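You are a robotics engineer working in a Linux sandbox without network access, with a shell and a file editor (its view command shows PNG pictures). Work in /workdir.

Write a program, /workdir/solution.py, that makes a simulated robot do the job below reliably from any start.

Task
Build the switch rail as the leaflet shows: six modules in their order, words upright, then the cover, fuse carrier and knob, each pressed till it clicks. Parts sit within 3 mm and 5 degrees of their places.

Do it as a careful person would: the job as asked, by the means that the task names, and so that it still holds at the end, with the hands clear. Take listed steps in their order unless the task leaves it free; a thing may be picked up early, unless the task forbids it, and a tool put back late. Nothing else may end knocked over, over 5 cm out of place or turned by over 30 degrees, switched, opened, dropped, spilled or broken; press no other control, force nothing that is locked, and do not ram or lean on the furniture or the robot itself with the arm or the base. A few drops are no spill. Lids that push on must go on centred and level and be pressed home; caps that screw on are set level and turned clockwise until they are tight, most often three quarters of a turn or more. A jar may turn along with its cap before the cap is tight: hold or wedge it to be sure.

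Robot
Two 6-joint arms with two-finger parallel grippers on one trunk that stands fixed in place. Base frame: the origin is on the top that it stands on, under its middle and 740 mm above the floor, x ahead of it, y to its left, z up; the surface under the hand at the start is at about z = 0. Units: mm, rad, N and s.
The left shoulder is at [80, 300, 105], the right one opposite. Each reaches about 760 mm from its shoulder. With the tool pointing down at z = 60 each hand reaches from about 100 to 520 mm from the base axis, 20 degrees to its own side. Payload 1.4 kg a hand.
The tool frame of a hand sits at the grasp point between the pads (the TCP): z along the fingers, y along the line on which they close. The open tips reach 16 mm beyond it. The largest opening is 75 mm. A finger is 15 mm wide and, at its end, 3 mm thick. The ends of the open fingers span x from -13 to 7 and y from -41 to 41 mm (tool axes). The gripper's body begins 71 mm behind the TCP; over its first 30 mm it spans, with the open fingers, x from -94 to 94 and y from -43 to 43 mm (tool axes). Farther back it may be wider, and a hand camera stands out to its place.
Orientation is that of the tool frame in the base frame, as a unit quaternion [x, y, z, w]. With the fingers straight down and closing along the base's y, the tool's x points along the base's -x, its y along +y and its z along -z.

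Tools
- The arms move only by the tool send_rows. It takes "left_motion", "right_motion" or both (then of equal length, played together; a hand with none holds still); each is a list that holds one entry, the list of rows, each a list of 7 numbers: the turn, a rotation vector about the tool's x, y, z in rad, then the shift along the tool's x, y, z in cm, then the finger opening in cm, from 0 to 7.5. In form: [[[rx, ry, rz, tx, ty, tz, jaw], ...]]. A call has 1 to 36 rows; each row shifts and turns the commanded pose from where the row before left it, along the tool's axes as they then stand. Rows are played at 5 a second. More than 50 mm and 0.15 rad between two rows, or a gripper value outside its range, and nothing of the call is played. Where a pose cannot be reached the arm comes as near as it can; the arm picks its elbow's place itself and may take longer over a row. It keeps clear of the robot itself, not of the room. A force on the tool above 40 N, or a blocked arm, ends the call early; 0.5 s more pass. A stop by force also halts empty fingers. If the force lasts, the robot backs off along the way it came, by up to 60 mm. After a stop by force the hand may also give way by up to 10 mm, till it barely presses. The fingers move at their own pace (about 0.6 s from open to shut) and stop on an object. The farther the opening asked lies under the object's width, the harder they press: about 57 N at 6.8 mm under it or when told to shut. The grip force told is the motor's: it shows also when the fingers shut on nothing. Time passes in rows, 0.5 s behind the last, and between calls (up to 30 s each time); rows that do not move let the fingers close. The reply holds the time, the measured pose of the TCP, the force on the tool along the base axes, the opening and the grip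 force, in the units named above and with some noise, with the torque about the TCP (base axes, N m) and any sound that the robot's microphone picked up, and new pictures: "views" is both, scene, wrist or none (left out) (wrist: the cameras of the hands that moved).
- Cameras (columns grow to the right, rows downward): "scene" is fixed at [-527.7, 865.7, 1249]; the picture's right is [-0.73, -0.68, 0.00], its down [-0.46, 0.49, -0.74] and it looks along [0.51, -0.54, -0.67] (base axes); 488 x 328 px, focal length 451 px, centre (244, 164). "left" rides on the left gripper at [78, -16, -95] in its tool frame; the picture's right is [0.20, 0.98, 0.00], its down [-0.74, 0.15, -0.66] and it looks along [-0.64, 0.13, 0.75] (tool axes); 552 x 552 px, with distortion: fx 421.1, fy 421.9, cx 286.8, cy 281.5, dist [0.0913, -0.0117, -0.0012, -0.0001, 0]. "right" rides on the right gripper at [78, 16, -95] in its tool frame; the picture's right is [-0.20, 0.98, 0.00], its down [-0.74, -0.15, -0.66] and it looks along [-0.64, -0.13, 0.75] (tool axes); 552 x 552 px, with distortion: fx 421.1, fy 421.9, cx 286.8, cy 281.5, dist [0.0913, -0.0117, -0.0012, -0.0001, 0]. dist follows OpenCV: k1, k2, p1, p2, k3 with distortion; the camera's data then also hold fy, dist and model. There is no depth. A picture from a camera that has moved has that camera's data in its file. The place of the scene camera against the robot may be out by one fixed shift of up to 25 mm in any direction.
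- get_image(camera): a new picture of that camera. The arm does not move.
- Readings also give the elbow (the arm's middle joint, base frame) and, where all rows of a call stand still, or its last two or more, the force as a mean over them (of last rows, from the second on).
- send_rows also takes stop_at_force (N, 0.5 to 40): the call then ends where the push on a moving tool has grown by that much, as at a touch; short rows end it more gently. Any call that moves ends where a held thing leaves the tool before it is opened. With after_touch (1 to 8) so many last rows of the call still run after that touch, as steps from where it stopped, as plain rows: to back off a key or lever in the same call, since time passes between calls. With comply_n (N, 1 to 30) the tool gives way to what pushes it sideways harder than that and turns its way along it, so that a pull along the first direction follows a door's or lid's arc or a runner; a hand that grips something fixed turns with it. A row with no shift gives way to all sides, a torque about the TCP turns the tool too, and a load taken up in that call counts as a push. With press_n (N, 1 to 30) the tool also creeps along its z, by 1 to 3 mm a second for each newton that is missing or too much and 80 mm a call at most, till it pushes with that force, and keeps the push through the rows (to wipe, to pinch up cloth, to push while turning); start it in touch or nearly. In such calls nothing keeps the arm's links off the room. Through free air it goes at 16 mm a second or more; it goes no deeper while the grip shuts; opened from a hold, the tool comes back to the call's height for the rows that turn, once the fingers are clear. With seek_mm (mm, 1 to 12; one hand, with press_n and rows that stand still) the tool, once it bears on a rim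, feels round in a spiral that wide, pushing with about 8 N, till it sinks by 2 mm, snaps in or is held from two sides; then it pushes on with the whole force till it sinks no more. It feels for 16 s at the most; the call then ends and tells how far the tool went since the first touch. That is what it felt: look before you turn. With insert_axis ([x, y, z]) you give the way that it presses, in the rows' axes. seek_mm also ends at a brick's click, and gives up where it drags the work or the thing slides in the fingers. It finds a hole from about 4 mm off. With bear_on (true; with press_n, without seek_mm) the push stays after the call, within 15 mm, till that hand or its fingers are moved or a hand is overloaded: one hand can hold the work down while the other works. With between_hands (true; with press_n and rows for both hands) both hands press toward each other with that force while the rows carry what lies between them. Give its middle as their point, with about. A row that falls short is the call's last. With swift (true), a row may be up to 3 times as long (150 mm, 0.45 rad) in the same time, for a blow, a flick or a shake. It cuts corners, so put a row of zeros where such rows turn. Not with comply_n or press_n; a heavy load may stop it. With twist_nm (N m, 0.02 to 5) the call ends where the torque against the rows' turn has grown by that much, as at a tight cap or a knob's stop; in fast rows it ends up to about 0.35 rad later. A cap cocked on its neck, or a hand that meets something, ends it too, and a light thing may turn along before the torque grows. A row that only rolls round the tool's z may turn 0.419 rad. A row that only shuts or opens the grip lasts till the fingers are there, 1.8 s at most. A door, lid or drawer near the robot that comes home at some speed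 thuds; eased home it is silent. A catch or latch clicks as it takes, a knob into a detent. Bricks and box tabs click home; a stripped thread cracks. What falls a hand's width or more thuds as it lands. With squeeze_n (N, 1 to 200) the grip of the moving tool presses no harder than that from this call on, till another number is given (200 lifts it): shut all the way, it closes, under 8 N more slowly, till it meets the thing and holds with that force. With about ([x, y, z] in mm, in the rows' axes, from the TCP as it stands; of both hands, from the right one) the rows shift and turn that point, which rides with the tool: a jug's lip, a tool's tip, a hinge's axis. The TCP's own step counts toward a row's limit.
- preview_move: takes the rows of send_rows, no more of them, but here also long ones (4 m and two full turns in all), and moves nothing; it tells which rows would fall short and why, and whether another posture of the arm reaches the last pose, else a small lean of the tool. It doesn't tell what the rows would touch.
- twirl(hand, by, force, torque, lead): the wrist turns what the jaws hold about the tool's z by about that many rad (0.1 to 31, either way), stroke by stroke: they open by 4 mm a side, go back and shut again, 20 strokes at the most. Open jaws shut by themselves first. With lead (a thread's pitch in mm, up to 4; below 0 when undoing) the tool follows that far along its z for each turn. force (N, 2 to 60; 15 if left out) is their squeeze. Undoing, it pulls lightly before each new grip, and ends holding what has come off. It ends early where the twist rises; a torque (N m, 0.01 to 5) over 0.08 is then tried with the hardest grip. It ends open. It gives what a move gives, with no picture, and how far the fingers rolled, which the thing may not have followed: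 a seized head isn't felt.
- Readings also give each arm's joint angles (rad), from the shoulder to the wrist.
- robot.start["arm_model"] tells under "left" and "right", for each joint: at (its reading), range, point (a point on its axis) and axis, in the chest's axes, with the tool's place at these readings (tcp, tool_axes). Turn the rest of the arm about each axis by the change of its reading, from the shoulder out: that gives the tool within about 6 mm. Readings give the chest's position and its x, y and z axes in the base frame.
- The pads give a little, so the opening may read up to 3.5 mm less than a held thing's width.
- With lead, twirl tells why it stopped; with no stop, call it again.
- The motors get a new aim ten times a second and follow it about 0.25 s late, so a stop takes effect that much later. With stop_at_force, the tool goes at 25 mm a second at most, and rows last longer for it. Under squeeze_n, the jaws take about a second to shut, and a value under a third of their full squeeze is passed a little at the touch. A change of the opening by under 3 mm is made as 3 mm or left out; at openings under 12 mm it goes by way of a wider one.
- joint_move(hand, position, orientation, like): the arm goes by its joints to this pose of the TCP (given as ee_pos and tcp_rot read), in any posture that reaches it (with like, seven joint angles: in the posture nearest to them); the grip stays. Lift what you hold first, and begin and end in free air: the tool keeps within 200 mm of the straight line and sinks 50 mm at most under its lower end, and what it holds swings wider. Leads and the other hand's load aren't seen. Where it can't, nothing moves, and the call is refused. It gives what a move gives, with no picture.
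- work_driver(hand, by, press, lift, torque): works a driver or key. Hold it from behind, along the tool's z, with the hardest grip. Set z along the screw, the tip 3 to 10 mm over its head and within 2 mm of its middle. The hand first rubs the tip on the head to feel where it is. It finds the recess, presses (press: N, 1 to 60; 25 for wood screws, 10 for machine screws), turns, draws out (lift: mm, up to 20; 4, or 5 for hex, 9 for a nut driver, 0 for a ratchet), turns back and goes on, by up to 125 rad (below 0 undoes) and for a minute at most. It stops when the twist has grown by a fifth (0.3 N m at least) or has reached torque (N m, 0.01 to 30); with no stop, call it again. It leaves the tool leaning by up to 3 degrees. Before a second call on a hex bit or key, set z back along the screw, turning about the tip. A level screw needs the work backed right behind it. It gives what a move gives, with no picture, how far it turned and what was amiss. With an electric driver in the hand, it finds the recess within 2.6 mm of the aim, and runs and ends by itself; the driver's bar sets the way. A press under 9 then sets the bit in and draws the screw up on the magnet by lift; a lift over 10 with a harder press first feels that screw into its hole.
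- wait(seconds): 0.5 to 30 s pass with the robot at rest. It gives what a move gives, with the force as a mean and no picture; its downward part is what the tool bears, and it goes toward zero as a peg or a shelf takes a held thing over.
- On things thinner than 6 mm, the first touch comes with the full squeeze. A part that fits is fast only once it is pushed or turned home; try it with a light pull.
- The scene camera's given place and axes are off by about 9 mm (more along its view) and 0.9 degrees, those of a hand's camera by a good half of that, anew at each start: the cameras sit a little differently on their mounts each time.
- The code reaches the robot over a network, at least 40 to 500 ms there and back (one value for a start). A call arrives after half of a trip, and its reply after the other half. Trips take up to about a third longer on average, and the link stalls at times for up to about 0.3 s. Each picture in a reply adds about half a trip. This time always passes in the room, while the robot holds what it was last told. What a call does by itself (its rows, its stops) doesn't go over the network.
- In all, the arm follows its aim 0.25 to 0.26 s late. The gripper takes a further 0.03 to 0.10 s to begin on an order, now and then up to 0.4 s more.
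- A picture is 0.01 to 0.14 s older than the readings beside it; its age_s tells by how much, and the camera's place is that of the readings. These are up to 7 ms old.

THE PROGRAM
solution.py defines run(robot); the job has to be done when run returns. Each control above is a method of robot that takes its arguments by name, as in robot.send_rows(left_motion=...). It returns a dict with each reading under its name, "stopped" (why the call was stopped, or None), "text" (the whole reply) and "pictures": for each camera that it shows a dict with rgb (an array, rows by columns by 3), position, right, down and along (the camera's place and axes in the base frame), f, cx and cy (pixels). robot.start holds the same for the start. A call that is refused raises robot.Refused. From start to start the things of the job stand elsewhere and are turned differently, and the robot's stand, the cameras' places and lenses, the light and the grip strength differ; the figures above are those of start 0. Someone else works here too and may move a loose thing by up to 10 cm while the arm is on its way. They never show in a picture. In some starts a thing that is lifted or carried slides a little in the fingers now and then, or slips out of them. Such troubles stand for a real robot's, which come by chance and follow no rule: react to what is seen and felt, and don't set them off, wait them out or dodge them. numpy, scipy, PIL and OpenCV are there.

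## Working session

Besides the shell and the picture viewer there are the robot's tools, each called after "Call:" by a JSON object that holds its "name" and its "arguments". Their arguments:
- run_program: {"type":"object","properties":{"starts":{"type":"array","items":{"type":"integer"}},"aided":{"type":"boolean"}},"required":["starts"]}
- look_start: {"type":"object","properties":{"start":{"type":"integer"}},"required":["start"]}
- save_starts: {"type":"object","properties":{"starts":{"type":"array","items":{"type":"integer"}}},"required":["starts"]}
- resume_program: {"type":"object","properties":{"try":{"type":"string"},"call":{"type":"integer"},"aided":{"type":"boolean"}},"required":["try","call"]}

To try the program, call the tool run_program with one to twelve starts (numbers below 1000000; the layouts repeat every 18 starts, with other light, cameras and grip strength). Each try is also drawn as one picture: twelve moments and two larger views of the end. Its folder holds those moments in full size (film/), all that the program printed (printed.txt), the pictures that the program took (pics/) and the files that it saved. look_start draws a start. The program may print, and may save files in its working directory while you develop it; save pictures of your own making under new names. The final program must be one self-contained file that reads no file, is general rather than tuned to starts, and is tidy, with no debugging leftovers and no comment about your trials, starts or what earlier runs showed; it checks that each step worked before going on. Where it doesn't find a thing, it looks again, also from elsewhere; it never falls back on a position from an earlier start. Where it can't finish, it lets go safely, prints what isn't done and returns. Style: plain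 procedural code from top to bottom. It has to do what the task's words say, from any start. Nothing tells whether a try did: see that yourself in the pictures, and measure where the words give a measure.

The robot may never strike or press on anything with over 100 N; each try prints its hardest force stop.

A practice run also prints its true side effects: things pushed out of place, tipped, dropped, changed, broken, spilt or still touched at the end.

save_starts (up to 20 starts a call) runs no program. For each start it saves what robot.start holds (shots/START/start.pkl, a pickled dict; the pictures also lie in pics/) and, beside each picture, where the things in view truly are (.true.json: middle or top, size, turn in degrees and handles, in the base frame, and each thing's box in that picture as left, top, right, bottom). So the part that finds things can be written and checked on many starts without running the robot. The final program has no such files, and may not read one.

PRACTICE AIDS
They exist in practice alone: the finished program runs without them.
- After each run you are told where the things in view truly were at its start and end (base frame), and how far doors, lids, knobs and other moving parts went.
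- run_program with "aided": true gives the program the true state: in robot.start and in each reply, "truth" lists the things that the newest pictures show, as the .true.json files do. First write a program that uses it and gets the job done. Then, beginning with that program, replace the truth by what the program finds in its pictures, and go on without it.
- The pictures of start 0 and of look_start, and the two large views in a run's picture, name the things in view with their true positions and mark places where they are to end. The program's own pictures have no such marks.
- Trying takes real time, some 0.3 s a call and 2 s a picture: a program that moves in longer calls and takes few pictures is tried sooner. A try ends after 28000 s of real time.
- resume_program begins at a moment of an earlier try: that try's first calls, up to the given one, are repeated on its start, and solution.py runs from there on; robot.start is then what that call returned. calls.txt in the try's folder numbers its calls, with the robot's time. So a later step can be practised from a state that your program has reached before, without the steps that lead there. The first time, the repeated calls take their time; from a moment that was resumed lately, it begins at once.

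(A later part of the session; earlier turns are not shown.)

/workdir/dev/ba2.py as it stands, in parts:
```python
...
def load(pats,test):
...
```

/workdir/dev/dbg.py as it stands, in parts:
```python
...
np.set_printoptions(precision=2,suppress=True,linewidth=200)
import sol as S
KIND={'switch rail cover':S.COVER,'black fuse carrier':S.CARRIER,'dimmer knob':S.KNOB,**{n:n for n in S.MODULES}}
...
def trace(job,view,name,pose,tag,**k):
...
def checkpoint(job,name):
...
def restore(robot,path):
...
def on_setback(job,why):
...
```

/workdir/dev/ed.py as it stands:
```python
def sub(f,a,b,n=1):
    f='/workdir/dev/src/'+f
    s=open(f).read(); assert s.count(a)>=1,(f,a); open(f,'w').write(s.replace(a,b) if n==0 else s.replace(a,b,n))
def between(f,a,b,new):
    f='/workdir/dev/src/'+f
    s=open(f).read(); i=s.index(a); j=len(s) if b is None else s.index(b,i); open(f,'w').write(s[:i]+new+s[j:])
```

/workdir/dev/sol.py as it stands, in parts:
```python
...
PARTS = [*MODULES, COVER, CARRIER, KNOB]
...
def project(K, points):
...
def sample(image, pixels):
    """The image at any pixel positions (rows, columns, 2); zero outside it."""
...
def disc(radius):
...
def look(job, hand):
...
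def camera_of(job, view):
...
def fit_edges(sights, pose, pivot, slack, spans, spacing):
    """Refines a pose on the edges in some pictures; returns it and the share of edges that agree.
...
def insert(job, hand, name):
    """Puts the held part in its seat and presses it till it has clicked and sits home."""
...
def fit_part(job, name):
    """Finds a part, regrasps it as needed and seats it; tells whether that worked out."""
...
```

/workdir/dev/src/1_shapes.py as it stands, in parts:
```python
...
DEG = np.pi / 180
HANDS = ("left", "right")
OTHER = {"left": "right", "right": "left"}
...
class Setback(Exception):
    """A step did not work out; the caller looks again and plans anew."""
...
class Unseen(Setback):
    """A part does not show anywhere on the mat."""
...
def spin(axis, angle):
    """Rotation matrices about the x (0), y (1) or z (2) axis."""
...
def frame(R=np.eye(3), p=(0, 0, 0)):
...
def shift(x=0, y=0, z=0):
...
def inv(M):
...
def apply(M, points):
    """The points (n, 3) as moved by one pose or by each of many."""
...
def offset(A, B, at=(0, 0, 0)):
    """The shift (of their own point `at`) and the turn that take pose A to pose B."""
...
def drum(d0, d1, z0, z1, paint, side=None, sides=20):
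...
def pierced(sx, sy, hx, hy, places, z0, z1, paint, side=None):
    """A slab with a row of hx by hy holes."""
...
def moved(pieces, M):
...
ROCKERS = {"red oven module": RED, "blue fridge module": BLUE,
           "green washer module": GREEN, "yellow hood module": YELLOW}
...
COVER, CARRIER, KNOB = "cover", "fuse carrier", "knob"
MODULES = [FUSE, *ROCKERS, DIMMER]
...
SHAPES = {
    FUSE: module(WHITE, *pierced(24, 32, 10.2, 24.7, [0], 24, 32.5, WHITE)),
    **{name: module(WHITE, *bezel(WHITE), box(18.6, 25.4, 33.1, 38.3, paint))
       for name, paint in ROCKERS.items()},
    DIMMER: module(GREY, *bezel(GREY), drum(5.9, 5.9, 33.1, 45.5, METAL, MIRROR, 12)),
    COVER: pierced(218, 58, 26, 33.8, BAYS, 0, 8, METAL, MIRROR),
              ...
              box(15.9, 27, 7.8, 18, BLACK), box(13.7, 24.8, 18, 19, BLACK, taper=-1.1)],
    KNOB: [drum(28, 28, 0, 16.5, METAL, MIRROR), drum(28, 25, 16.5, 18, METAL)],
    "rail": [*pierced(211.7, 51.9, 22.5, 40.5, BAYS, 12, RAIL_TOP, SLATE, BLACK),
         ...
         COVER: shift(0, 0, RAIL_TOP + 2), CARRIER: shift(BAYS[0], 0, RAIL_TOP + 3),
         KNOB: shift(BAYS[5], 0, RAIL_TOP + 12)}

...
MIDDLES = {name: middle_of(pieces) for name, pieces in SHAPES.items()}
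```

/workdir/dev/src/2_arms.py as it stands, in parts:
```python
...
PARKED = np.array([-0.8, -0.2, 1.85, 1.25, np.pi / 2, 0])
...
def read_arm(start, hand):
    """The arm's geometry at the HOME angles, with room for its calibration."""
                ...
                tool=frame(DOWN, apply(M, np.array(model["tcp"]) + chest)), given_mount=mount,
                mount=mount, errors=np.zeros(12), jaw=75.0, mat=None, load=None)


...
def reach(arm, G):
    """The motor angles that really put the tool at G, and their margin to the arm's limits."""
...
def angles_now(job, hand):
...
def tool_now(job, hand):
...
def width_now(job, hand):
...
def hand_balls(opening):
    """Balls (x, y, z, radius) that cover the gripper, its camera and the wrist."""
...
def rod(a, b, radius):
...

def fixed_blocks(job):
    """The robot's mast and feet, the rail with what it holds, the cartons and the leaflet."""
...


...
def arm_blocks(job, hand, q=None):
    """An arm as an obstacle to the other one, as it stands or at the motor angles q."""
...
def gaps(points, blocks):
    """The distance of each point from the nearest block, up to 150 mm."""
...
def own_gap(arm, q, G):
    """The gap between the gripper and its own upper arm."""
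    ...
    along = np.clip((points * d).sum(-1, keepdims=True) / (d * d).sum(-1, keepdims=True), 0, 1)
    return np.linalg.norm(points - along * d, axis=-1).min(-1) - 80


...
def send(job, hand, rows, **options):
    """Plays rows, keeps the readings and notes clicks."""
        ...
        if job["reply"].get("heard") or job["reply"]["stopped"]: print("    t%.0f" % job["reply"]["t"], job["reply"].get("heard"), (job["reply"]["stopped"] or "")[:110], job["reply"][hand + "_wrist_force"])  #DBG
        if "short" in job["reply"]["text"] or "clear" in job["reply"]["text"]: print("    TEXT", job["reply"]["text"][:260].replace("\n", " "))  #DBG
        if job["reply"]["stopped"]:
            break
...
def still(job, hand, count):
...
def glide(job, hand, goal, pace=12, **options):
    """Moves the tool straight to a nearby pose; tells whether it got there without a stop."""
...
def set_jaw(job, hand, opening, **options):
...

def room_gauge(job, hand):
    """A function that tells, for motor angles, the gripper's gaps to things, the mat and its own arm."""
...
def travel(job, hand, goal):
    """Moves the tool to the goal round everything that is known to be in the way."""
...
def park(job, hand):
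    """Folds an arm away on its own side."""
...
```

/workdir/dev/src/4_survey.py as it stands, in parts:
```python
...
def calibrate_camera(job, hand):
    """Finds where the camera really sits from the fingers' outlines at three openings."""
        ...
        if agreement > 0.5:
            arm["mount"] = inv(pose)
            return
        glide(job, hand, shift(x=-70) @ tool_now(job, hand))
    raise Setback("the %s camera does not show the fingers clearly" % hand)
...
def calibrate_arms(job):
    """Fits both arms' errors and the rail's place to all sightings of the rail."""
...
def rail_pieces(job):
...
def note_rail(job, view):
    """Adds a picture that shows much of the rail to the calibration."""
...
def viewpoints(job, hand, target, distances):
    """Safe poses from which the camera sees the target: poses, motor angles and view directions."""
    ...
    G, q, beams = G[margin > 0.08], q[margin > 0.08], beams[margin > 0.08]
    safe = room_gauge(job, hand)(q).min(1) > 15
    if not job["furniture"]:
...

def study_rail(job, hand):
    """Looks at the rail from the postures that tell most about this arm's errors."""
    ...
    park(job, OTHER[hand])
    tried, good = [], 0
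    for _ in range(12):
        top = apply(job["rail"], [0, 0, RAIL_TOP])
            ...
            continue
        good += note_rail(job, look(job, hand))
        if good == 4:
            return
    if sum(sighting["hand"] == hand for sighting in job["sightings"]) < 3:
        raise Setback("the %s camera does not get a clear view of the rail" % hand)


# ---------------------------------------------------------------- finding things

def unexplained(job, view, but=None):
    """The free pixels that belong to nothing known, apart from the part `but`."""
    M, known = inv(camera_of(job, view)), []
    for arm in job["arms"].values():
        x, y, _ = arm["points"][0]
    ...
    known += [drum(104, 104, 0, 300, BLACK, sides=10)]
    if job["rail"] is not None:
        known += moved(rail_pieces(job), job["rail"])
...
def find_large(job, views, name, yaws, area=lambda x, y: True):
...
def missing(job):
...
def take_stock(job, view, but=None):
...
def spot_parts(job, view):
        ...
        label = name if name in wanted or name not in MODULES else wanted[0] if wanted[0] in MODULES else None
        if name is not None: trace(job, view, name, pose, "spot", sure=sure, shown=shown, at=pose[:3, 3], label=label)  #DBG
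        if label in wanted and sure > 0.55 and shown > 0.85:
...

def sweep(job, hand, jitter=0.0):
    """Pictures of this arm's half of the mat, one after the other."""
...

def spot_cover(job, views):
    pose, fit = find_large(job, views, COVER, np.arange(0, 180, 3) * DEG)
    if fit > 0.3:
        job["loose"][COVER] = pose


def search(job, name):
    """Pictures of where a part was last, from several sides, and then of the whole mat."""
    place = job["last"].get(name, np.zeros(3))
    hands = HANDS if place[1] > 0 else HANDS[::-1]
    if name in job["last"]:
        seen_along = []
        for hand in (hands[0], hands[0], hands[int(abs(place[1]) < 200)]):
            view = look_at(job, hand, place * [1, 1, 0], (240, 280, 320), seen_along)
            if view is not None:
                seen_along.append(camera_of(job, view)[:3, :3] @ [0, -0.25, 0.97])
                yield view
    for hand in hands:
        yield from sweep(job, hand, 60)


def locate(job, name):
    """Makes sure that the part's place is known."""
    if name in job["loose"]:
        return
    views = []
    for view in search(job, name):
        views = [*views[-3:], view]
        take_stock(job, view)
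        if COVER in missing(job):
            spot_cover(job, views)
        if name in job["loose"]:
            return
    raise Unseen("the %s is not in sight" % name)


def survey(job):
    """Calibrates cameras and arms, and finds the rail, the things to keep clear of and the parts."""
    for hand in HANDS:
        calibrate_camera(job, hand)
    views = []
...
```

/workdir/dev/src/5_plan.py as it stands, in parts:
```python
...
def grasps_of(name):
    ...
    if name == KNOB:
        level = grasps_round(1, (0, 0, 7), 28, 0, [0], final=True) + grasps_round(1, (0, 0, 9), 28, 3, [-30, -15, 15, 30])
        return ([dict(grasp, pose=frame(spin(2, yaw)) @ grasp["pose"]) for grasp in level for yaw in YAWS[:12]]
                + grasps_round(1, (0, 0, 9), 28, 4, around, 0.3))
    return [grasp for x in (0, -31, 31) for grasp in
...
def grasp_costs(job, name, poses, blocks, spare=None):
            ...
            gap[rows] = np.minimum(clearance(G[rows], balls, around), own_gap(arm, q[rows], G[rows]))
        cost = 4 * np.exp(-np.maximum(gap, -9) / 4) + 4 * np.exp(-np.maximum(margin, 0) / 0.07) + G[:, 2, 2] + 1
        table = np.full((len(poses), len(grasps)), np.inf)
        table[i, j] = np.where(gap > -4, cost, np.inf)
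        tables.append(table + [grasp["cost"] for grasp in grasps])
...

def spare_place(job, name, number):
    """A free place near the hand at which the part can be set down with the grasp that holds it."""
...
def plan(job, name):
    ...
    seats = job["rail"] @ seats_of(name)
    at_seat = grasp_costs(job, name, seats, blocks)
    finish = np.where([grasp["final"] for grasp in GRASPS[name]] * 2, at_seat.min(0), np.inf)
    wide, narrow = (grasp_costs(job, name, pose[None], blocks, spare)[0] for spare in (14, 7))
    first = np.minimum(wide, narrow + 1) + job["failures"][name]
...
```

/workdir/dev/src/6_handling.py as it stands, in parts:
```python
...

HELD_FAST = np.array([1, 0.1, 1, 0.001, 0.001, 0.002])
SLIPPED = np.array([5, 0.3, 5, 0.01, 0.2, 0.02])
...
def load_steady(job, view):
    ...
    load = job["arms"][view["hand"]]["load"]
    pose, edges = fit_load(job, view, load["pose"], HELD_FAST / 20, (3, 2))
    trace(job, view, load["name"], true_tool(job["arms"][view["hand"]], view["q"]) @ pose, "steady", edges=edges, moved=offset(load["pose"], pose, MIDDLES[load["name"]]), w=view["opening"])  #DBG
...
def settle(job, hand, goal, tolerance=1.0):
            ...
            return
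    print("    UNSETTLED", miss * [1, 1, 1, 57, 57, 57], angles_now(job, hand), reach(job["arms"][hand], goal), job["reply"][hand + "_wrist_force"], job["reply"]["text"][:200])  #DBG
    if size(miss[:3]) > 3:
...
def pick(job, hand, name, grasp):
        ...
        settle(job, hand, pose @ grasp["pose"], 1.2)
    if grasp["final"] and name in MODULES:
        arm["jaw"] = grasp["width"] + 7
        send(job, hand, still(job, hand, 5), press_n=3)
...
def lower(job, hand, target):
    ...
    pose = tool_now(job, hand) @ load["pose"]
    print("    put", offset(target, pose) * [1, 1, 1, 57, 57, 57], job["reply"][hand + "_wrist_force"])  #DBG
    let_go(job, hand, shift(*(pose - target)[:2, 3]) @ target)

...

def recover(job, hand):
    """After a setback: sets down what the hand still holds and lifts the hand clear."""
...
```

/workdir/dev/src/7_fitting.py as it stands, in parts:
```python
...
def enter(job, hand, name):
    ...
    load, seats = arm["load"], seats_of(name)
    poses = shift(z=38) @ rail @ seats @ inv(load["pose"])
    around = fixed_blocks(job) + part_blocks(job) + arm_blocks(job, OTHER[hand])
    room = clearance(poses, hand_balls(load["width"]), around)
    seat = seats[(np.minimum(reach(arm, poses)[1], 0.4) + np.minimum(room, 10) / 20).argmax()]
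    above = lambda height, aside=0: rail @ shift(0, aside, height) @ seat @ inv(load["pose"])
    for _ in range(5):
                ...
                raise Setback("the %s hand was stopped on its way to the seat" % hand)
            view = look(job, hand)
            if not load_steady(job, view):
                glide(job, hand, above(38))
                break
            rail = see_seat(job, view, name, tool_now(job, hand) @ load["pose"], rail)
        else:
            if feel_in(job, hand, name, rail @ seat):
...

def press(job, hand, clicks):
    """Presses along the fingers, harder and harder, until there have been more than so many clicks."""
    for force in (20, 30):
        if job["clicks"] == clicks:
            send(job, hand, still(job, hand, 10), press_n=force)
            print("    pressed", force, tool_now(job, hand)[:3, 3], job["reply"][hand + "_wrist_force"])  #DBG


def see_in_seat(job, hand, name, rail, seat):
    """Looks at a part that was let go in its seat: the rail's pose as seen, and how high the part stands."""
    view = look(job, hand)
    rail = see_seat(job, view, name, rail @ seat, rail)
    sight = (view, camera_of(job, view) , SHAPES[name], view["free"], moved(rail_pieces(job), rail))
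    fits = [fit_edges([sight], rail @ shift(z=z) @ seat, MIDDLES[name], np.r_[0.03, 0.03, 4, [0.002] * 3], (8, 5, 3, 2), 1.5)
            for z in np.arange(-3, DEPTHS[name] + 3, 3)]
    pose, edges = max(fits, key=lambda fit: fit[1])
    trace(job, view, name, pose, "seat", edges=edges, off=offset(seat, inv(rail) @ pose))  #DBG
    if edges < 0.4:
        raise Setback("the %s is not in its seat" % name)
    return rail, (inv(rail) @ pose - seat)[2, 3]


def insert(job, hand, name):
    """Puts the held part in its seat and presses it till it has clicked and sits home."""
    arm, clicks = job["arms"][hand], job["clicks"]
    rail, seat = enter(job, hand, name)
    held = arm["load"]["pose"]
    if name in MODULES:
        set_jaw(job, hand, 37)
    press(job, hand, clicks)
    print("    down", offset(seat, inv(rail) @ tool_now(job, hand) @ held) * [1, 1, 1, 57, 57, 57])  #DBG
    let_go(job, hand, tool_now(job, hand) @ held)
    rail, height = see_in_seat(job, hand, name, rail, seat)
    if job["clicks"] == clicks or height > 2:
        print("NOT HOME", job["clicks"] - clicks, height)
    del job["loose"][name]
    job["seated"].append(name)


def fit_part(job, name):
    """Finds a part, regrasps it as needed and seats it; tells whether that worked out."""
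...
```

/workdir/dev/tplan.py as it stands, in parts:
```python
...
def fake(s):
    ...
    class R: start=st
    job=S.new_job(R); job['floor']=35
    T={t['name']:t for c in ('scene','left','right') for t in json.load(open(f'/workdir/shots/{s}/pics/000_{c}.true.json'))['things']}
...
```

```bash
cd /workdir/dev; python3 - <<'EOF'
from ed import *
sub('6_handling.py',"HELD_FAST = np.array([1, 0.1, 1, 0.001, 0.001, 0.002])","HELD_FAST = np.array([0.15, 0.1, 0.15, 0.001, 0.001, 0.002])")
sub('6_handling.py',"HELD_FAST / 20","HELD_FAST / 4")
f='2_arms.py'
between(f,"def fixed_blocks(job):","    if job[\"rail\"] is not None:",'''def trunk_blocks(job):
    """The robot's mast, and the posts and feet of its arms."""
    blocks = [rod((0, 0, -50), (0, 0, 400), 54)]
    for arm in job["arms"].values():
        x, y, _ = arm["points"][0]
        blocks += [rod((x, y, -50), (x + 20, y, 115), 50), (shift(x, y), np.array([40, 102, 8]), 0)]
    return blocks


def fixed_blocks(job):
    """The trunk, the rail with what it holds, the cartons and the leaflet."""
    blocks = trunk_blocks(job)
''')
sub(f,'''    return np.linalg.norm(points - along * d, axis=-1).min(-1) - 80
''','''    return np.minimum(np.linalg.norm(points - along * d, axis=-1).min(-1) - 80, 100 * (2.85 - q[..., 2]))
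''')
sub(f,'''        if "short" in job["reply"]["text"] or "clear" in job["reply"]["text"]: print("    TEXT", job["reply"]["text"][:260].replace("\\n", " "))  #DBG''',
'''        if "short" in job["reply"]["text"]: print("    SHORT", [l[:170] for l in job["reply"]["text"].split("\\n") if "short" in l], angles_now(job, hand))  #DBG''')
f='5_plan.py'
sub(f,'''        cost = 4 * np.exp(-np.maximum(gap, -9) / 4) + 4 * np.exp(-np.maximum(margin, 0) / 0.07) + G[:, 2, 2] + 1
''','''        rows, body = gap > -4, hand_balls(0)[hand_balls(0)[:, 3] > 20]
        own = np.zeros(len(G))
        own[rows] = np.minimum(gaps(apply(G[rows], body[:, :3]), trunk_blocks(job)) - body[:, 3], 99).min(1, initial=99)
        own = np.minimum(own, own_gap(arm, q, G))
        cost = (4 * np.exp(-np.maximum(gap, -9) / 4) + 5 * np.exp(-np.maximum(own, -9) / 9)
                + 4 * np.exp(-np.maximum(margin, 0) / 0.07) + G[:, 2, 2] + 1)
''')
sub(f,'''        table[i, j] = np.where(gap > -4, cost, np.inf)''','''        table[i, j] = np.where(rows, cost, np.inf)''')
sub(f,'''np.minimum(gaps(apply(G[rows], body[:, :3]), trunk_blocks(job)) - body[:, 3], 99).min(1, initial=99)''','''(gaps(apply(G[rows], body[:, :3]), trunk_blocks(job)) - body[:, 3]).min(1)''')
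sub('6_handling.py','''job["reply"][hand + "_wrist_force"], job["reply"]["text"][:200])''','''job["reply"][hand + "_wrist_force"])''')
sub('6_handling.py','''    let_go(job, hand, shift(*(pose''','''    if not job["reply"]["stopped"] and (pose - target)[2, 3] > 3:
        raise Setback("the %s hand does not get down to the mat" % hand)
    let_go(job, hand, shift(*(pose''')
sub('4_survey.py','''        if name is not None: trace(''','''        if name is not None and sure > .4: trace(''')
EOF
./build.sh; cat > ../solution.py <<'EOF'
import sys,os; sys.path.insert(0,'/workdir/dev'); os.environ['KEEP']='1'; os.environ['MAXSB']='2'
from dbg import *
def run(robot):
    job=restore(robot,'020_start7/c6')
    for n in S.PARTS[len(job['seated']):]:
        S.fit_part(job,n); checkpoint(job,'c'+str(S.PARTS.index(n)))
EOF
```

```text
(no output)
```

Call:
{"name": "resume_program", "arguments": {"try": "020_start7", "call": 420}}

```text
start 7: the program ran to its end; ended at 1127 s after 85 calls; force stops 0; side effects: none; picture: runs/023_start7/film.png
truly, at the start (base frame, mm): white fuse module middle [390.0, -131.0, 17.0], turned 137.0 degrees; red oven module middle [145.0, -224.0, 14.0], turned 35.0 degrees; blue fridge module middle [235.0, 140.0, 14.0], turned -35.0 degrees; green washer module middle [140.0, -139.0, 14.0], turned 161.0 degrees; yellow hood module middle [401.0, 331.0, 14.0], turned -131.0 degrees; grey dimmer module middle [365.0, 52.0, 14.0], turned -39.0 degrees; switch rail cover middle [370.0, -268.0, 4.0], turned 173.0 degrees; black fuse carrier middle [350.0, -378.0, 10.0], turned -21.0 degrees; dimmer knob middle [436.0, 67.0, 9.0], turned -21.0 degrees; rail housing carton middle [515.0, 460.0, 30.0], turned -92.0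 degrees; rail module carton middle [515.0, -540.0, 30.0], turned -88.0 degrees; switch rail leaflet middle [624.0, -40.0, 133.0], turned -90.0 degrees
truly, at the end (base frame, mm): white fuse module middle [300.0, 38.0, 36.0], turned -90.0 degrees; red oven module middle [300.0, 7.0, 40.0], turned -90.0 degrees; blue fridge module middle [300.0, -25.0, 40.0], turned -90.0 degrees; green washer module middle [300.0, -56.0, 40.0], turned -90.0 degrees; yellow hood module middle [300.0, -86.0, 40.0], turned -90.0 degrees; grey dimmer module middle [300.0, -118.0, 43.0], turned 90.0 degrees; switch rail cover middle [300.0, -40.0, 48.0], turned -90.0 degrees; black fuse carrier middle [301.0, 38.0, 55.0], turned -90.0 degrees; dimmer knob middle [300.0, -118.0, 62.0], turned 133.0 degrees; switch rail leaflet middle [624.0, -40.0, 133.0], turned -90.0 degrees; rail housing carton middle [515.0, 460.0, 30.0], turned -92.0 degrees
0.85 moved=[0.4 0.9 -1.5 -0.5 0.6 -0.1] part=[-1.7 -1.3 13.6 0.8 0.3 179.8]
    probe [0. 0.] [-0.41 -1.04  4.44] [0.16, -1.07, 3.63]
    slid [-0.23 -0.39  3.44]
    t1028 snap  [0.4, -2.7, 20.0]
    pressed 20 [300.6   41.23  66.82] [0.4, -2.7, 20.0]
    down [ 0.4  -0.27 -4.57  0.48 -0.46  0.09]
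 13 t1031 l rail rail ag=0.77 moved=[0.1 0.8 -1.2 -0.4 0.6 -0.0] part=[-0.1 0.4 -0.3 -0.1 -0.1 180.0]
 14 t1031 l fuse c seat edges=0.61 off=[-0.0 0.1 -0.7 -0.0 -0.0 -0.0]
checkpoint c7 t 1031.3
PLAN knob left 28 42 tilt 0 [434.76  70.95] -> (array([140., -90.]), np.float64(1.0)) c0.1
 15 t1041 l knob track sure=0.84 shown=1.00 moved=[0.8 1.8 -5.5 -0.4 0.3 5.0]
 16 t1043 l knob track sure=0.86 shown=1.00 moved=[0.2 0.3 -5.8 -0.6 0.1 -0.0]
 17 t1049 l knob track sure=0.86 shown=1.00 moved=[-0.5 -0.7 -3.3 -0.1 0.3 -5.0]
    closed 26.2 [ 0.45 -1.    0.07  0.23 -0.01  0.48]
 18 t1059 l knob load edges=0.96 e0=0.96 e1=0.78 paints=0.76 moved=[-0.0 0.1 0.1 0.0 0.0 0.0] w=26.20
    t1065 None stopped in row 2 (left hand): the force on the tool changed by as much as was asked; the commanded pose now li [-0.5, 2.4, 0.3]
    put [ 0.23  0.17  2.05 -0.13 -0.01  0.1 ] [-0.5, 2.4, 0.3]
 19 t1069 l knob track sure=0.81 shown=1.00 moved=[0.1 -2.8 -0.2 -0.7 0.3 5.0]
PLAN knob right 28 42 tilt 0 [140.37 -92.64] -> seat c0.1
 20 t1087 r knob track sure=0.88 shown=1.00 moved=[-1.2 5.2 -3.3 -0.1 0.4 0.0]
 21 t1089 r knob track sure=0.79 shown=1.00 moved=[0.6 0.5 -4.1 0.2 -0.3 -0.0]
 22 t1092 r knob track sure=0.78 shown=1.00 moved=[-0.9 -1.0 -2.0 0.4 0.2 5.0]
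    closed 26.0 [-0.11 -0.54 -0.5  -0.01  0.11  0.13]
 23 t1104 r knob load edges=0.85 e0=0.85 e1=0.73 paints=0.80 moved=[-0.4 -0.2 -0.3 -0.0 0.0 0.0] w=26.00
 24 t1106 r knob steady edges=0.88 moved=[-0.0 -0.0 -0.0 0.0 -0.0 0.0] w=26.00
 25 t1106 r rail rail ag=0.80 moved=[-0.0 -1.9 -1.2 0.2 -0.0 0.1] part=[-2.7 -1.9 40.3 0.1 -0.1 -105.1]
 26 t1109 r knob steady edges=0.83 moved=[-0.0 -0.0 -0.0 -0.0 0.0 0.0] w=26.00
 27 t1109 r rail rail ag=0.82 moved=[0.2 -2.6 -1.3 0.3 0.0 -0.1] part=[-0.6 0.7 17.5 0.3 0.2 -104.5]
    probe [0. 0.] [ 0.33 -0.38  7.17] [-0.41, 0.1, 2.43]
    slid [ 0.09 -0.31 -2.35]
    t1121 snap  [-4.9, 2.8, 21.2]
    pressed 20 [ 301.98 -117.35   70.41] [-4.9, 2.8, 21.2]
    down [-0.38 -0.4  -4.43  0.44  0.03 -0.07]
 28 t1126 r rail rail ag=0.83 moved=[-0.3 -2.6 -1.2 0.3 0.1 -0.0] part=[0.1 0.5 -0.1 0.1 0.1 -105.0]
 29 t1126 r knob seat edges=0.65 off=[-0.0 0.0 -1.7 -0.0 -0.0 -0.0]
checkpoint c8 t 1125.8
```

```bash
cd /workdir
head -22 runs/023_start7/printed.txt | cut -c1-170; ls runs/023_start7/film; python3 -c "
import cv2; im=cv2.imread('runs/023_start7/film.png'); print(im.shape); h=im.shape[0]; cv2.imwrite('dev/v/a.png',im[int(h*.58):])"
```

```text
PLAN fuse carrier right 27 41 tilt 0 [ 353.98 -379.11] -> (array([140., -90.]), np.float64(1.0)) c0.0
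  1 t954 r fuse c track sure=0.99 shown=1.00 moved=[-1.7 1.1 -2.1 -0.2 0.2 0.5]
  2 t959 r fuse c track sure=0.96 shown=1.00 moved=[-0.2 1.0 -2.5 -0.1 0.4 0.2]
    closed 26.0 [ 0.35  1.08 -0.22  0.02  0.   -0.17]
  3 t969 r fuse c load edges=1.00 e0=1.00 e1=0.81 paints=0.97 moved=[0.4 -0.1 0.3 0.0 -0.0 -0.0] w=26.00
    t975 None stopped in row 3 (right hand): the force on the tool changed by as much as was asked; the commanded pose now l [-0.3, 0.1, 0.0]
    put [ 1.   -0.08 -1.11 -0.04  0.01 -0.03] [-0.3, 0.1, 0.0]
  4 t978 r fuse c track sure=0.90 shown=1.00 moved=[-1.1 -0.4 -0.0 0.1 -0.2 -0.0]
PLAN fuse carrier left 27 41 tilt 0 [139.88 -90.44] -> seat c0.3
  5 t995 l fuse c track sure=0.88 shown=1.00 moved=[2.9 -1.5 -1.0 0.2 -0.5 -0.2]
  6 t997 l fuse c track sure=0.70 shown=1.00 moved=[-0.2 0.2 0.4 -0.3 0.2 -0.1]
  7 t1000 l fuse c track sure=0.94 shown=1.00 moved=[0.2 0.2 0.4 -0.7 0.6 -0.0]
    closed 26.0 [ 0.71 -0.14  1.05  0.37  1.2   0.39]
  8 t1010 l fuse c load edges=0.95 e0=0.95 e1=0.85 paints=0.94 moved=[-0.1 0.1 -0.2 0.0 0.0 -0.0] w=26.00
  9 t1013 l fuse c steady edges=0.96 moved=[-0.0 0.0 -0.0 -0.0 0.0 0.0] w=26.00
 10 t1013 l rail rail ag=0.83 moved=[0.0 0.9 -1.4 -0.3 0.7 -0.2] part=[1.4 -1.4 38.3 -0.9 1.4 -179.9]
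 11 t1016 l fuse c steady edges=0.69 moved=[0.0 0.0 0.0 0.0 0.0 0.0] w=26.00
 12 t1016 l rail rail ag=0.85 moved=[0.4 0.9 -1.5 -0.5 0.6 -0.1] part=[-1.7 -1.3 13.6 0.8 0.3 179.8]
    probe [0. 0.] [-0.41 -1.04  4.44] [0.16, -1.07, 3.63]
    slid [-0.23 -0.39  3.44]
    t1028 snap  [0.4, -2.7, 20.0]
    pressed 20 [300.6   41.23  66.82] [0.4, -2.7, 20.0]
00_946s.png
01_946s.png
02_997s.png
03_997s.png
04_997s.png
05_1051s.png
06_1051s.png
07_1107s.png
08_1107s.png
09_1107s.png
10_1127s.png
11_1127s.png
(1000, 1280, 3)
```

View /workdir/dev/v/a.png

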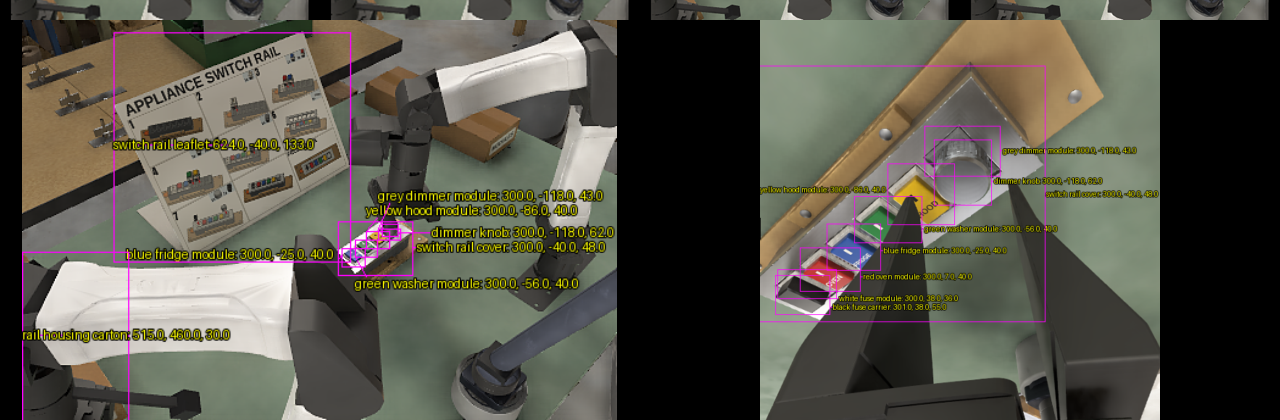

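```bash
cd /workdir/dev; python3 - <<'EOF'
from tplan import *
for s in range(18):
    j=fake(s); P=np.array([S.apply(M,S.MIDDLES[n])[:2] for n,M in j['loose'].items()])
    print(s,'rail',j['rail'][:2,3],'x',P[:,0].min().round(),P[:,0].max().round(),'y',P[:,1].min().round(),P[:,1].max().round(),len(P),[(k[0],M[:2,3].round().tolist(),round(np.degrees(np.arctan2(M[1,0],M[0,0])))) for k,M in j['furniture']])
EOF
```

```text
0 rail [ 300. -140.] x 204.0 465.0 y -365.0 226.0 9 [('c', [515.0, 360.0], -92), ('c', [515.0, -640.0], -88), ('l', [517.0, -89.0], -88)]
1 rail [250.  10.] x 159.0 378.0 y -337.0 190.0 8 [('c', [465.0, 510.0], -92), ('c', [465.0, -490.0], -88), ('l', [455.0, -109.0], -97)]
2 rail [300. -40.] x 93.0 484.0 y -385.0 209.0 9 [('c', [515.0, 460.0], -92), ('c', [515.0, -540.0], -88), ('l', [528.0, -40.0], -90)]
3 rail [300.  60.] x 190.0 438.0 y -259.0 419.0 8 [('c', [515.0, 560.0], -92), ('c', [515.0, -440.0], -88), ('l', [528.0, 60.0], -90)]
4 rail [250. -90.] x 51.0 428.0 y -346.0 218.0 9 [('c', [465.0, 410.0], -92), ('c', [465.0, -590.0], -88), ('l', [478.0, -90.0], -90)]
5 rail [ 300. -140.] x 95.0 429.0 y -464.0 129.0 8 [('c', [515.0, 360.0], -92), ('c', [515.0, -640.0], -88), ('l', [507.0, -239.0], -88)]
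6 rail [300.  10.] x 139.0 483.0 y -371.0 322.0 8 [('c', [515.0, 510.0], -92), ('c', [515.0, -490.0], -88), ('l', [528.0, 10.0], -90)]
7 rail [300. -40.] x 140.0 436.0 y -378.0 331.0 9 [('c', [515.0, 460.0], -92), ('c', [515.0, -540.0], -88), ('l', [528.0, -40.0], -90)]
8 rail [300. -40.] x 137.0 464.0 y -392.0 198.0 8 [('c', [515.0, 460.0], -92), ('c', [515.0, -540.0], -88), ('l', [528.0, -40.0], -90)]
9 rail [300. -40.] x 157.0 406.0 y -293.0 343.0 9 [('c', [515.0, 460.0], -92), ('c', [515.0, -540.0], -88), ('l', [512.0, -44.0], -93)]
10 rail [250. -90.] x 132.0 448.0 y -344.0 254.0 8 [('c', [465.0, 410.0], -92), ('c', [465.0, -590.0], -88), ('l', [457.0, -162.0], -87)]
11 rail [250.  10.] x 108.0 401.0 y -196.0 292.0 9 [('c', [465.0, 510.0], -92), ('c', [465.0, -490.0], -88), ('l', [478.0, 10.0], -90)]
12 rail [250. -90.] x 155.0 382.0 y -392.0 230.0 9 [('c', [465.0, 410.0], -92), ('c', [465.0, -590.0], -88), ('l', [478.0, -97.0], -90)]
13 rail [ 300. -140.] x 190.0 482.0 y -351.0 89.0 9 [('c', [515.0, 360.0], -92), ('c', [515.0, -640.0], -88), ('l', [522.0, -89.0], -90)]
14 rail [300.  60.] x 107.0 481.0 y -280.0 360.0 9 [('c', [515.0, 560.0], -92), ('c', [515.0, -440.0], -88), ('l', [528.0, 60.0], -90)]
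15 rail [300. -40.] x 191.0 470.0 y -228.0 255.0 8 [('c', [515.0, 460.0], -92), ('c', [515.0, -540.0], -88), ('l', [528.0, -40.0], -90)]
16 rail [300. -40.] x 136.0 476.0 y -270.0 190.0 9 [('c', [515.0, 460.0], -92), ('c', [515.0, -540.0], -88), ('l', [520.0, -1.0], -91)]
17 rail [300. -40.] x 108.0 435.0 y -251.0 200.0 9 [('c', [515.0, 460.0], -92), ('c', [515.0, -540.0], -88), ('l', [517.0, -13.0], -91)]
```

```bash
cd /workdir/dev; python3 - <<'EOF'
from ed import *
f='1_shapes.py'
sub(f,"KNOB: [drum(28, 28, 0, 16.5, METAL, MIRROR), drum(28, 25, 16.5, 18, METAL)]","KNOB: [drum(27.4, 27.1, 0, 16.5, METAL, MIRROR), drum(27.1, 24.1, 16.5, 18, METAL)]")
sub(f,"RAIL_TOP + 12)","RAIL_TOP + 11)")
sub(f,"*pierced(24, 32, 10.2, 24.7, [0], 24, 32.5, WHITE)","*pierced(24, 32, 10.6, 25, [0], 24, 32.5, WHITE)")
f='5_plan.py'
sub(f,"(0, 0, 7), 28, 0, [0], final=True) + grasps_round(1, (0, 0, 9), 28, 3,","(0, 0, 6), 27, 0, [0], final=True) + grasps_round(1, (0, 0, 9), 27, 3,")
sub(f,"grasps_round(1, (0, 0, 9), 28, 4, around","grasps_round(1, (0, 0, 9), 27, 4, around")
sub(f,'''def spare_place(''','''def across(tools):
    """Whether the fingers close across the rail, well away from the neighbours, at poses in its frame."""
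    return abs(tools[..., 0, 1]) < 0.55


def spare_place(''')
sub(f,'''    at_seat = grasp_costs(job, name, seats, blocks)
    finish = np.where([grasp["final"] for grasp in GRASPS[name]] * 2, at_seat.min(0), np.inf)
''','''    fit = across(seats_of(name)[:, None] @ [grasp["pose"] for grasp in GRASPS[name]])
    fit &= [grasp["final"] for grasp in GRASPS[name]]
    finish = np.where(np.tile(fit, 2), grasp_costs(job, name, seats, blocks), np.inf).min(0)
''')
f='2_arms.py'
sub(f,'''def room_gauge(job, hand):''','''def room_gauge(job, hand, other=None):''')
sub(f,'''arm_blocks(job, OTHER[hand])
    balls = moving_balls''','''arm_blocks(job, OTHER[hand], other)
    balls = moving_balls''')
sub(f,"mount=mount, errors=np.zeros(12), jaw=75.0, mat=None, load=None)","mount=mount, errors=np.zeros(12), jaw=75.0, mat=None, view=None, load=None)")
f='4_survey.py'
between(f,'''    safe = room_gauge(job, hand)(q)''','''def study_rail(''','''    safe = room_gauge(job, hand, PARKED)(q).min(1) > 15
    return G[safe], q[safe], beams[safe]


''')
sub(f,'''            arm["mount"] = inv(pose)
''','''            arm["mount"] = inv(pose)
            arm["view"] = look(job, hand)
''')
between(f,'''def sweep(job''',None,'''def spot_cover(job, views):
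    pose, fit = find_large(job, views, COVER, np.arange(0, 180, 3) * DEG)
    print("    cover fit %.2f" % fit, pose[:2, 3])  #DBG
    if fit > 0.3:
        job["loose"][COVER] = pose


def coverage(view, cameras, free):
    """How well (0 to 1) the camera shows each cell of the mat from each of some poses."""
    seen = apply(inv(cameras), CELLS).astype(np.float32)
    distance = np.linalg.norm(seen, axis=2)
    pixels = project(view["K"], np.maximum(seen, [-np.inf, -np.inf, 1]))
    shown = sample(cv2.erode(free.astype(np.float32), disc(15), borderValue=0), pixels)
    return shown * np.clip((460 - distance) / 120, 0, 1) * np.clip(cameras[:, 2, 3:] / distance * 5 - 2.5, 0, 1)


def explore(job, wanted, hands, count):
    """Up to count pictures, each from where it shows most of the cells that are still wanted."""
    wanted = wanted * (gaps(CELLS, fixed_blocks(job)) > 5)
    for _ in range(count):
        crowd = cv2.GaussianBlur(wanted.reshape(GRID), (0, 0), 3, borderType=cv2.BORDER_CONSTANT)
        target, options = CELLS[crowd.argmax()], []
        for hand in hands:
            arm = job["arms"][hand]
            G, q, _ = viewpoints(job, hand, target, (250, 310))
            if len(G):
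                shown = coverage(arm["view"], G @ arm["mount"], arm["view"]["free"])
                worth = shown @ wanted / (1 + 0.06 * np.abs(q - angles_now(job, hand)).sum(1))
                options.append((worth.max(), hand, G[worth.argmax()], shown[worth.argmax()]))
        wanted = wanted * np.where(np.linalg.norm(CELLS - target, axis=1) < 60, 0.7, 1)
        if not options:
            continue
        _, hand, goal, shown = max(options, key=lambda option: option[0])
        wanted = wanted * (1 - 0.5 * shown)
        try:
            park(job, OTHER[hand])
            job["arms"][hand]["jaw"] = 15
            travel(job, hand, goal)
        except Setback:
            continue
        view = look(job, hand)
        wanted = wanted * (1 - 0.85 * coverage(view, camera_of(job, view)[None], unexplained(job, view))[0])
        yield view


def in_reach(job):
    """How likely each cell of the mat is to hold a part: near the rail and within the arms' reach."""
    stretch = np.min([np.linalg.norm(CELLS - arm["points"][0], axis=1) for arm in job["arms"].values()], axis=0)
    middle = 0 if job["rail"] is None else job["rail"][1, 3]
    return np.clip((560 - stretch) / 80, 0, 1) * np.clip((560 - abs(CELLS[:, 1] - middle)) / 150, 0.05, 1)


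def locate(job, name, views=()):
    """Looks for a part unless its place is known: round where it was last, and where the views leave gaps."""
    if name in job["loose"]:
        return
    wanted, recent = in_reach(job), []
    if name in job["last"]:
        wanted = wanted + 300 * np.exp(-np.square(CELLS - job["last"][name])[:, :2].sum(1) / 90 ** 2)
    for view in views:
        wanted *= 1 - 0.9 * coverage(view, camera_of(job, view)[None], unexplained(job, view))[0]
    for view in explore(job, wanted, HANDS, 24):
        recent = [*recent[-2:], view]
        take_stock(job, view)
        if COVER in missing(job):
            spot_cover(job, recent)
        if name in job["loose"]:
            return
    raise Unseen("the %s is not in sight" % name)


def survey(job):
    """Calibrates cameras and arms, and finds the rail, the things to keep clear of and the parts."""
    for hand in HANDS:
        calibrate_camera(job, hand)
    views = []
    for _ in range(2):
        for hand in HANDS:
            side = CELLS[:, 1] * job["arms"][hand]["points"][0, 1] >= 0
            views += explore(job, in_reach(job) * side * job["dice"].uniform(0.8, 1, len(CELLS)), [hand], 6)
        rail, fit = find_large(job, views, "rail", np.arange(-130, -49, 4) * DEG)
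        print("    rail fit %.2f" % fit, rail[:2, 3])  #DBG
        if fit > 0.15:
            break
    else:
        raise Setback("the rail is not in sight")
    job["rail"] = rail
    calibrate_arms(job)
    for view in views:
        note_rail(job, view)
    for hand in HANDS[::-1]:
        views += study_rail(job, hand)
    keep_views(job, views)  #DBG
    job["furniture"], job["floor"] = [], 35
    for name, area in (("leaflet", lambda x, y: x > job["rail"][0, 3]),
                       ("carton", lambda x, y: y > 250), ("carton", lambda x, y: y < -250)):
        pose, fit = find_large(job, views, name, np.arange(-110, -69, 2) * DEG, area)
        print("    %s fit %.2f" % (name, fit), pose[:2, 3], np.arctan2(pose[1, 0], pose[0, 0]) / DEG)  #DBG
        if fit > 0.1:
            job["furniture"].append((name, pose))
    spot_cover(job, views)
    for view in views:
        spot_parts(job, view)
    for name in PARTS:
        locate(job, name, views)
''')
sub(f,'''    tried, good = [], 0
''','''    tried, views = [], []
''')
sub(f,'''        good += note_rail(job, look(job, hand))
        if good == 4:
            return
''','''        view = look(job, hand)
        views += [view] * note_rail(job, view)
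        if len(views) == 4:
            break
''')
sub(f,'''does not get a clear view of the rail" % hand)
''','''does not get a clear view of the rail" % hand)
    return views
''')
sub(f,'''# ---------------------------------------------------------------- finding things
''','''# ---------------------------------------------------------------- finding things

GRID = (27, 63)
CELLS = np.c_[np.indices(GRID).reshape(2, -1).T * 20 + [40, -620], np.full(np.prod(GRID), 12.0)]

''')
f='7_fitting.py'
between(f,"    poses = shift(z=38) @ rail","    above = lambda",'''    seats = seats[across(seats @ inv(load["pose"]))]
    q, margin = reach(arm, shift(z=38) @ rail @ seats @ inv(load["pose"]))
    seat = seats[(np.minimum(margin, 0.4) + np.minimum(room_gauge(job, hand)(q).min(1), 10) / 100).argmax()]
''')
sub(f,'''            rail = see_seat(job, view, name, tool_now(job, hand) @ load["pose"], rail)
''','''            if height == 38 or name != COVER:
                rail = see_seat(job, view, name, tool_now(job, hand) @ load["pose"], rail)
''')
between(f,"def press(job",None,'''def press(job, hand, clicks):
    """Presses down, harder and harder, until there have been more than so many clicks."""
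    for force in (20, 30):
        if job["clicks"] == clicks:
            send(job, hand, still(job, hand, 10), press_n=force)
            print("    pressed", force, tool_now(job, hand)[:3, 3], job["reply"][hand + "_wrist_force"])  #DBG
    if job["clicks"] == clicks:
        send(job, hand, [[0, 0, 0, 0, 0, 0.12, job["arms"][hand]["jaw"] / 10]] * 20)
        print("    pushed", tool_now(job, hand)[:3, 3], job["reply"][hand + "_wrist_force"])  #DBG


def see_in_seat(job, hand, name, rail, seat):
    """How high a part that was let go stands above its seat, or None if it does not show in it."""
    view = look(job, hand)
    rail = see_seat(job, view, name, rail @ seat, rail)
    sight = (view, camera_of(job, view), SHAPES[name], view["free"], moved(rail_pieces(job), rail))
    fits = [fit_edges([sight], rail @ shift(z=z) @ seat, MIDDLES[name], np.r_[0.05, 0.05, 4, [0.002] * 3],
                      (8, 5, 3, 2), 1.5) for z in np.arange(0, DEPTHS[name] + 3, 3)]
    pose, edges = max(fits, key=lambda fit: fit[1] + 0.05 * (fit is fits[0]))
    trace(job, view, name, pose, "seat", edges=edges, off=offset(seat, inv(rail) @ pose))  #DBG
    return (inv(rail) @ pose - seat)[2, 3] if edges > 0.35 else None


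def insert(job, hand, name):
    """Puts the held part in its seat and presses it till it has clicked and sits home."""
    arm, clicks = job["arms"][hand], job["clicks"]
    rail, seat = enter(job, hand, name)
    held = arm["load"]["pose"]
    if name in MODULES:
        set_jaw(job, hand, 37)
    press(job, hand, clicks)
    reached = inv(rail) @ tool_now(job, hand) @ held
    print("    down", offset(seat, reached) * [1, 1, 1, 57, 57, 57])  #DBG
    let_go(job, hand, job["rail"] @ shift(z=max(0, (reached - seat)[2, 3] + 3)) @ seat)
    felt_home = job["clicks"] > clicks and (reached - seat)[2, 3] < 2
    try:
        height = see_in_seat(job, hand, name, rail, seat)
    except Setback:
        height = None
    if not felt_home and (height is None or height > 1.5):
        raise Setback("the %s has not gone home" % name)
    del job["loose"][name]
    job["seated"].append(name)
''')
f='6_handling.py'
between(f,"def recover(job",None,'''def back_off(job, hand):
    """After a setback: notes whether the hand has lost its part, and lifts the hand clear."""
    arm = job["arms"][hand]
    send(job, hand, still(job, hand, 3))
    if arm["load"] is not None and width_now(job, hand) < min(arm["load"]["width"] - 2, 4):
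        job["last"][arm["load"]["name"]] = tool_now(job, hand)[:3, 3]
        job["read"].discard(arm["load"]["name"])
        arm["load"] = None
    if tool_now(job, hand)[2, 3] < 110:
        glide(job, hand, hover_over(tool_now(job, hand)), stop_at_force=30)


def empty_hands(job):
    """Sets down on a free spot whatever a hand still holds."""
    for hand, arm in job["arms"].items():
        if arm["load"] is not None:
            target = spare_place(job, arm["load"]["name"], arm["load"]["grasp"]["number"])
            travel(job, hand, shift(z=10) @ hover_over(target @ inv(arm["load"]["pose"])))
            lower(job, hand, target)
''')
sub(f,'''    if grasp["final"] and name in MODULES:
''','''    if grasp["final"] and name in ROCKERS and name not in job["read"]:
        raise Setback("the word on the %s cannot be read" % name)
    if grasp["final"] and name in MODULES:
''')
open('src/9_run.py','w').write('''# ---------------------------------------------------------------- the job

def new_job(robot):
    """What is known to begin with; until the leaflet is found, it may stand anywhere ahead of the hands."""
    job = dict(robot=robot, reply=robot.start, arms={hand: read_arm(robot.start, hand) for hand in HANDS},
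               rail=None, sightings=[], doubt=None, loose={}, last={}, seated=[], clicks=0, read=set(),
               failures={name: np.zeros(2 * len(GRASPS[name])) for name in PARTS},
               floor=70, dice=np.random.default_rng(0))
    front = 30 + max(tool_now(job, hand)[0, 3] for hand in HANDS)
    job["furniture"] = [("leaflet", frame(spin(2, -90 * DEG), (front, y, 0))) for y in (-420, 0, 420)]
    return job


def fit_part(job, name):
    """Finds a part, regrasps it as needed and seats it, starting afresh after each setback."""
    for _ in range(30):
        grasp = None
        try:
            empty_hands(job)
            locate(job, name)
            hand, grasp, target = plan(job, name)
            print("PLAN", name, hand, grasp["width"], grasp["opening"], "tilt %.0f" % (np.arccos(-(job["loose"][name] @ grasp["pose"])[2, 2]) / DEG), job["loose"][name][:2, 3], "->", "seat" if target is None else (target[:2, 3], target[2, 2].round()), "c%.1f" % job["dbg1"])  #DBG
            pick(job, hand, name, grasp)
            if target is None:
                insert(job, hand, name)
                return
            put_down(job, hand, target)
            job["failures"][name][:] = 0
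        except Unseen:
            raise
        except Setback as why:
            print("Trying again: %s." % why)
            on_setback(job, why)  #DBG
            if grasp is not None:
                job["failures"][name][grasp["number"]] += 0.3 if isinstance(why, Lost) else 1.5
            for hand in HANDS:
                back_off(job, hand)
    raise Setback("the %s could not be fitted" % name)


def withdraw(job):
    """Leaves both hands empty and away from the rail."""
    for _ in range(4):
        try:
            empty_hands(job)
            for hand in HANDS:
                park(job, hand)
            return
        except Setback:
            for hand in HANDS:
                back_off(job, hand)


def run(robot):
    job = new_job(robot)
    try:
        survey(job)
        checkpoint(job, "survey")  #DBG
        for name in PARTS:
            fit_part(job, name)
            checkpoint(job, "c%d" % PARTS.index(name))  #DBG
    except (Setback, robot.Refused) as why:
        print("Giving up: %s." % why)
    withdraw(job)
    left = [name for name in PARTS if name not in job["seated"]]
    print("Not fitted: %s." % ", ".join(left) if left else "All nine parts are fitted.")
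''')
EOF
cat >> dbg.py <<'EOF'
S.checkpoint=checkpoint
def keep_views(job,views):
    if os.environ.get('KEEPV'): pickle.dump(({k:v for k,v in job.items() if k!='robot'},[{k:v for k,v in w.items() if k not in('tones',)} for w in views]),open('views.pkl','wb'))
S.keep_views=keep_views
EOF
sed -i 's/^    pickle.dump({k:v for k,v in job.items() if k!=.robot.},open(name+..pkl.,.wb.)); print(.checkpoint.,name,.t.,job\[.reply.\]\[.t.\])/    pickle.dump({k:v for k,v in job.items() if k!="robot"},open(name+".pkl","wb")); print("checkpoint",name,"t",job["reply"]["t"],"cpu %.0f wall %.0f"%(time.process_time(),time.time()-T0))/; s/^import sol as S/import sol as S; T0=time.time()/' dbg.py; sed -i "s/job=S.new_job(R); job\['floor'\]=35/job=S.new_job(R); job['floor']=35; job['furniture']=[]/" tplan.py
./build.sh; python3 -c "import dbg"; cat > ../solution.py <<'EOF'
import sys,os; sys.path.insert(0,'/workdir/dev'); os.environ['KEEPV']='1'
from dbg import *
def run(robot):
    job=S.new_job(robot)
    try: S.survey(job)
    except S.Setback as e: print('FAIL',e)
    checkpoint(job,'survey')
EOF
df -h /workdir | tail -1; nproc; free -g | head -2
```

```text
/dev/vda        252G  2.6G   79G   4% /
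2
               total        used        free      shared  buff/cache   available
Mem:               3           0           3           0           0           3
```

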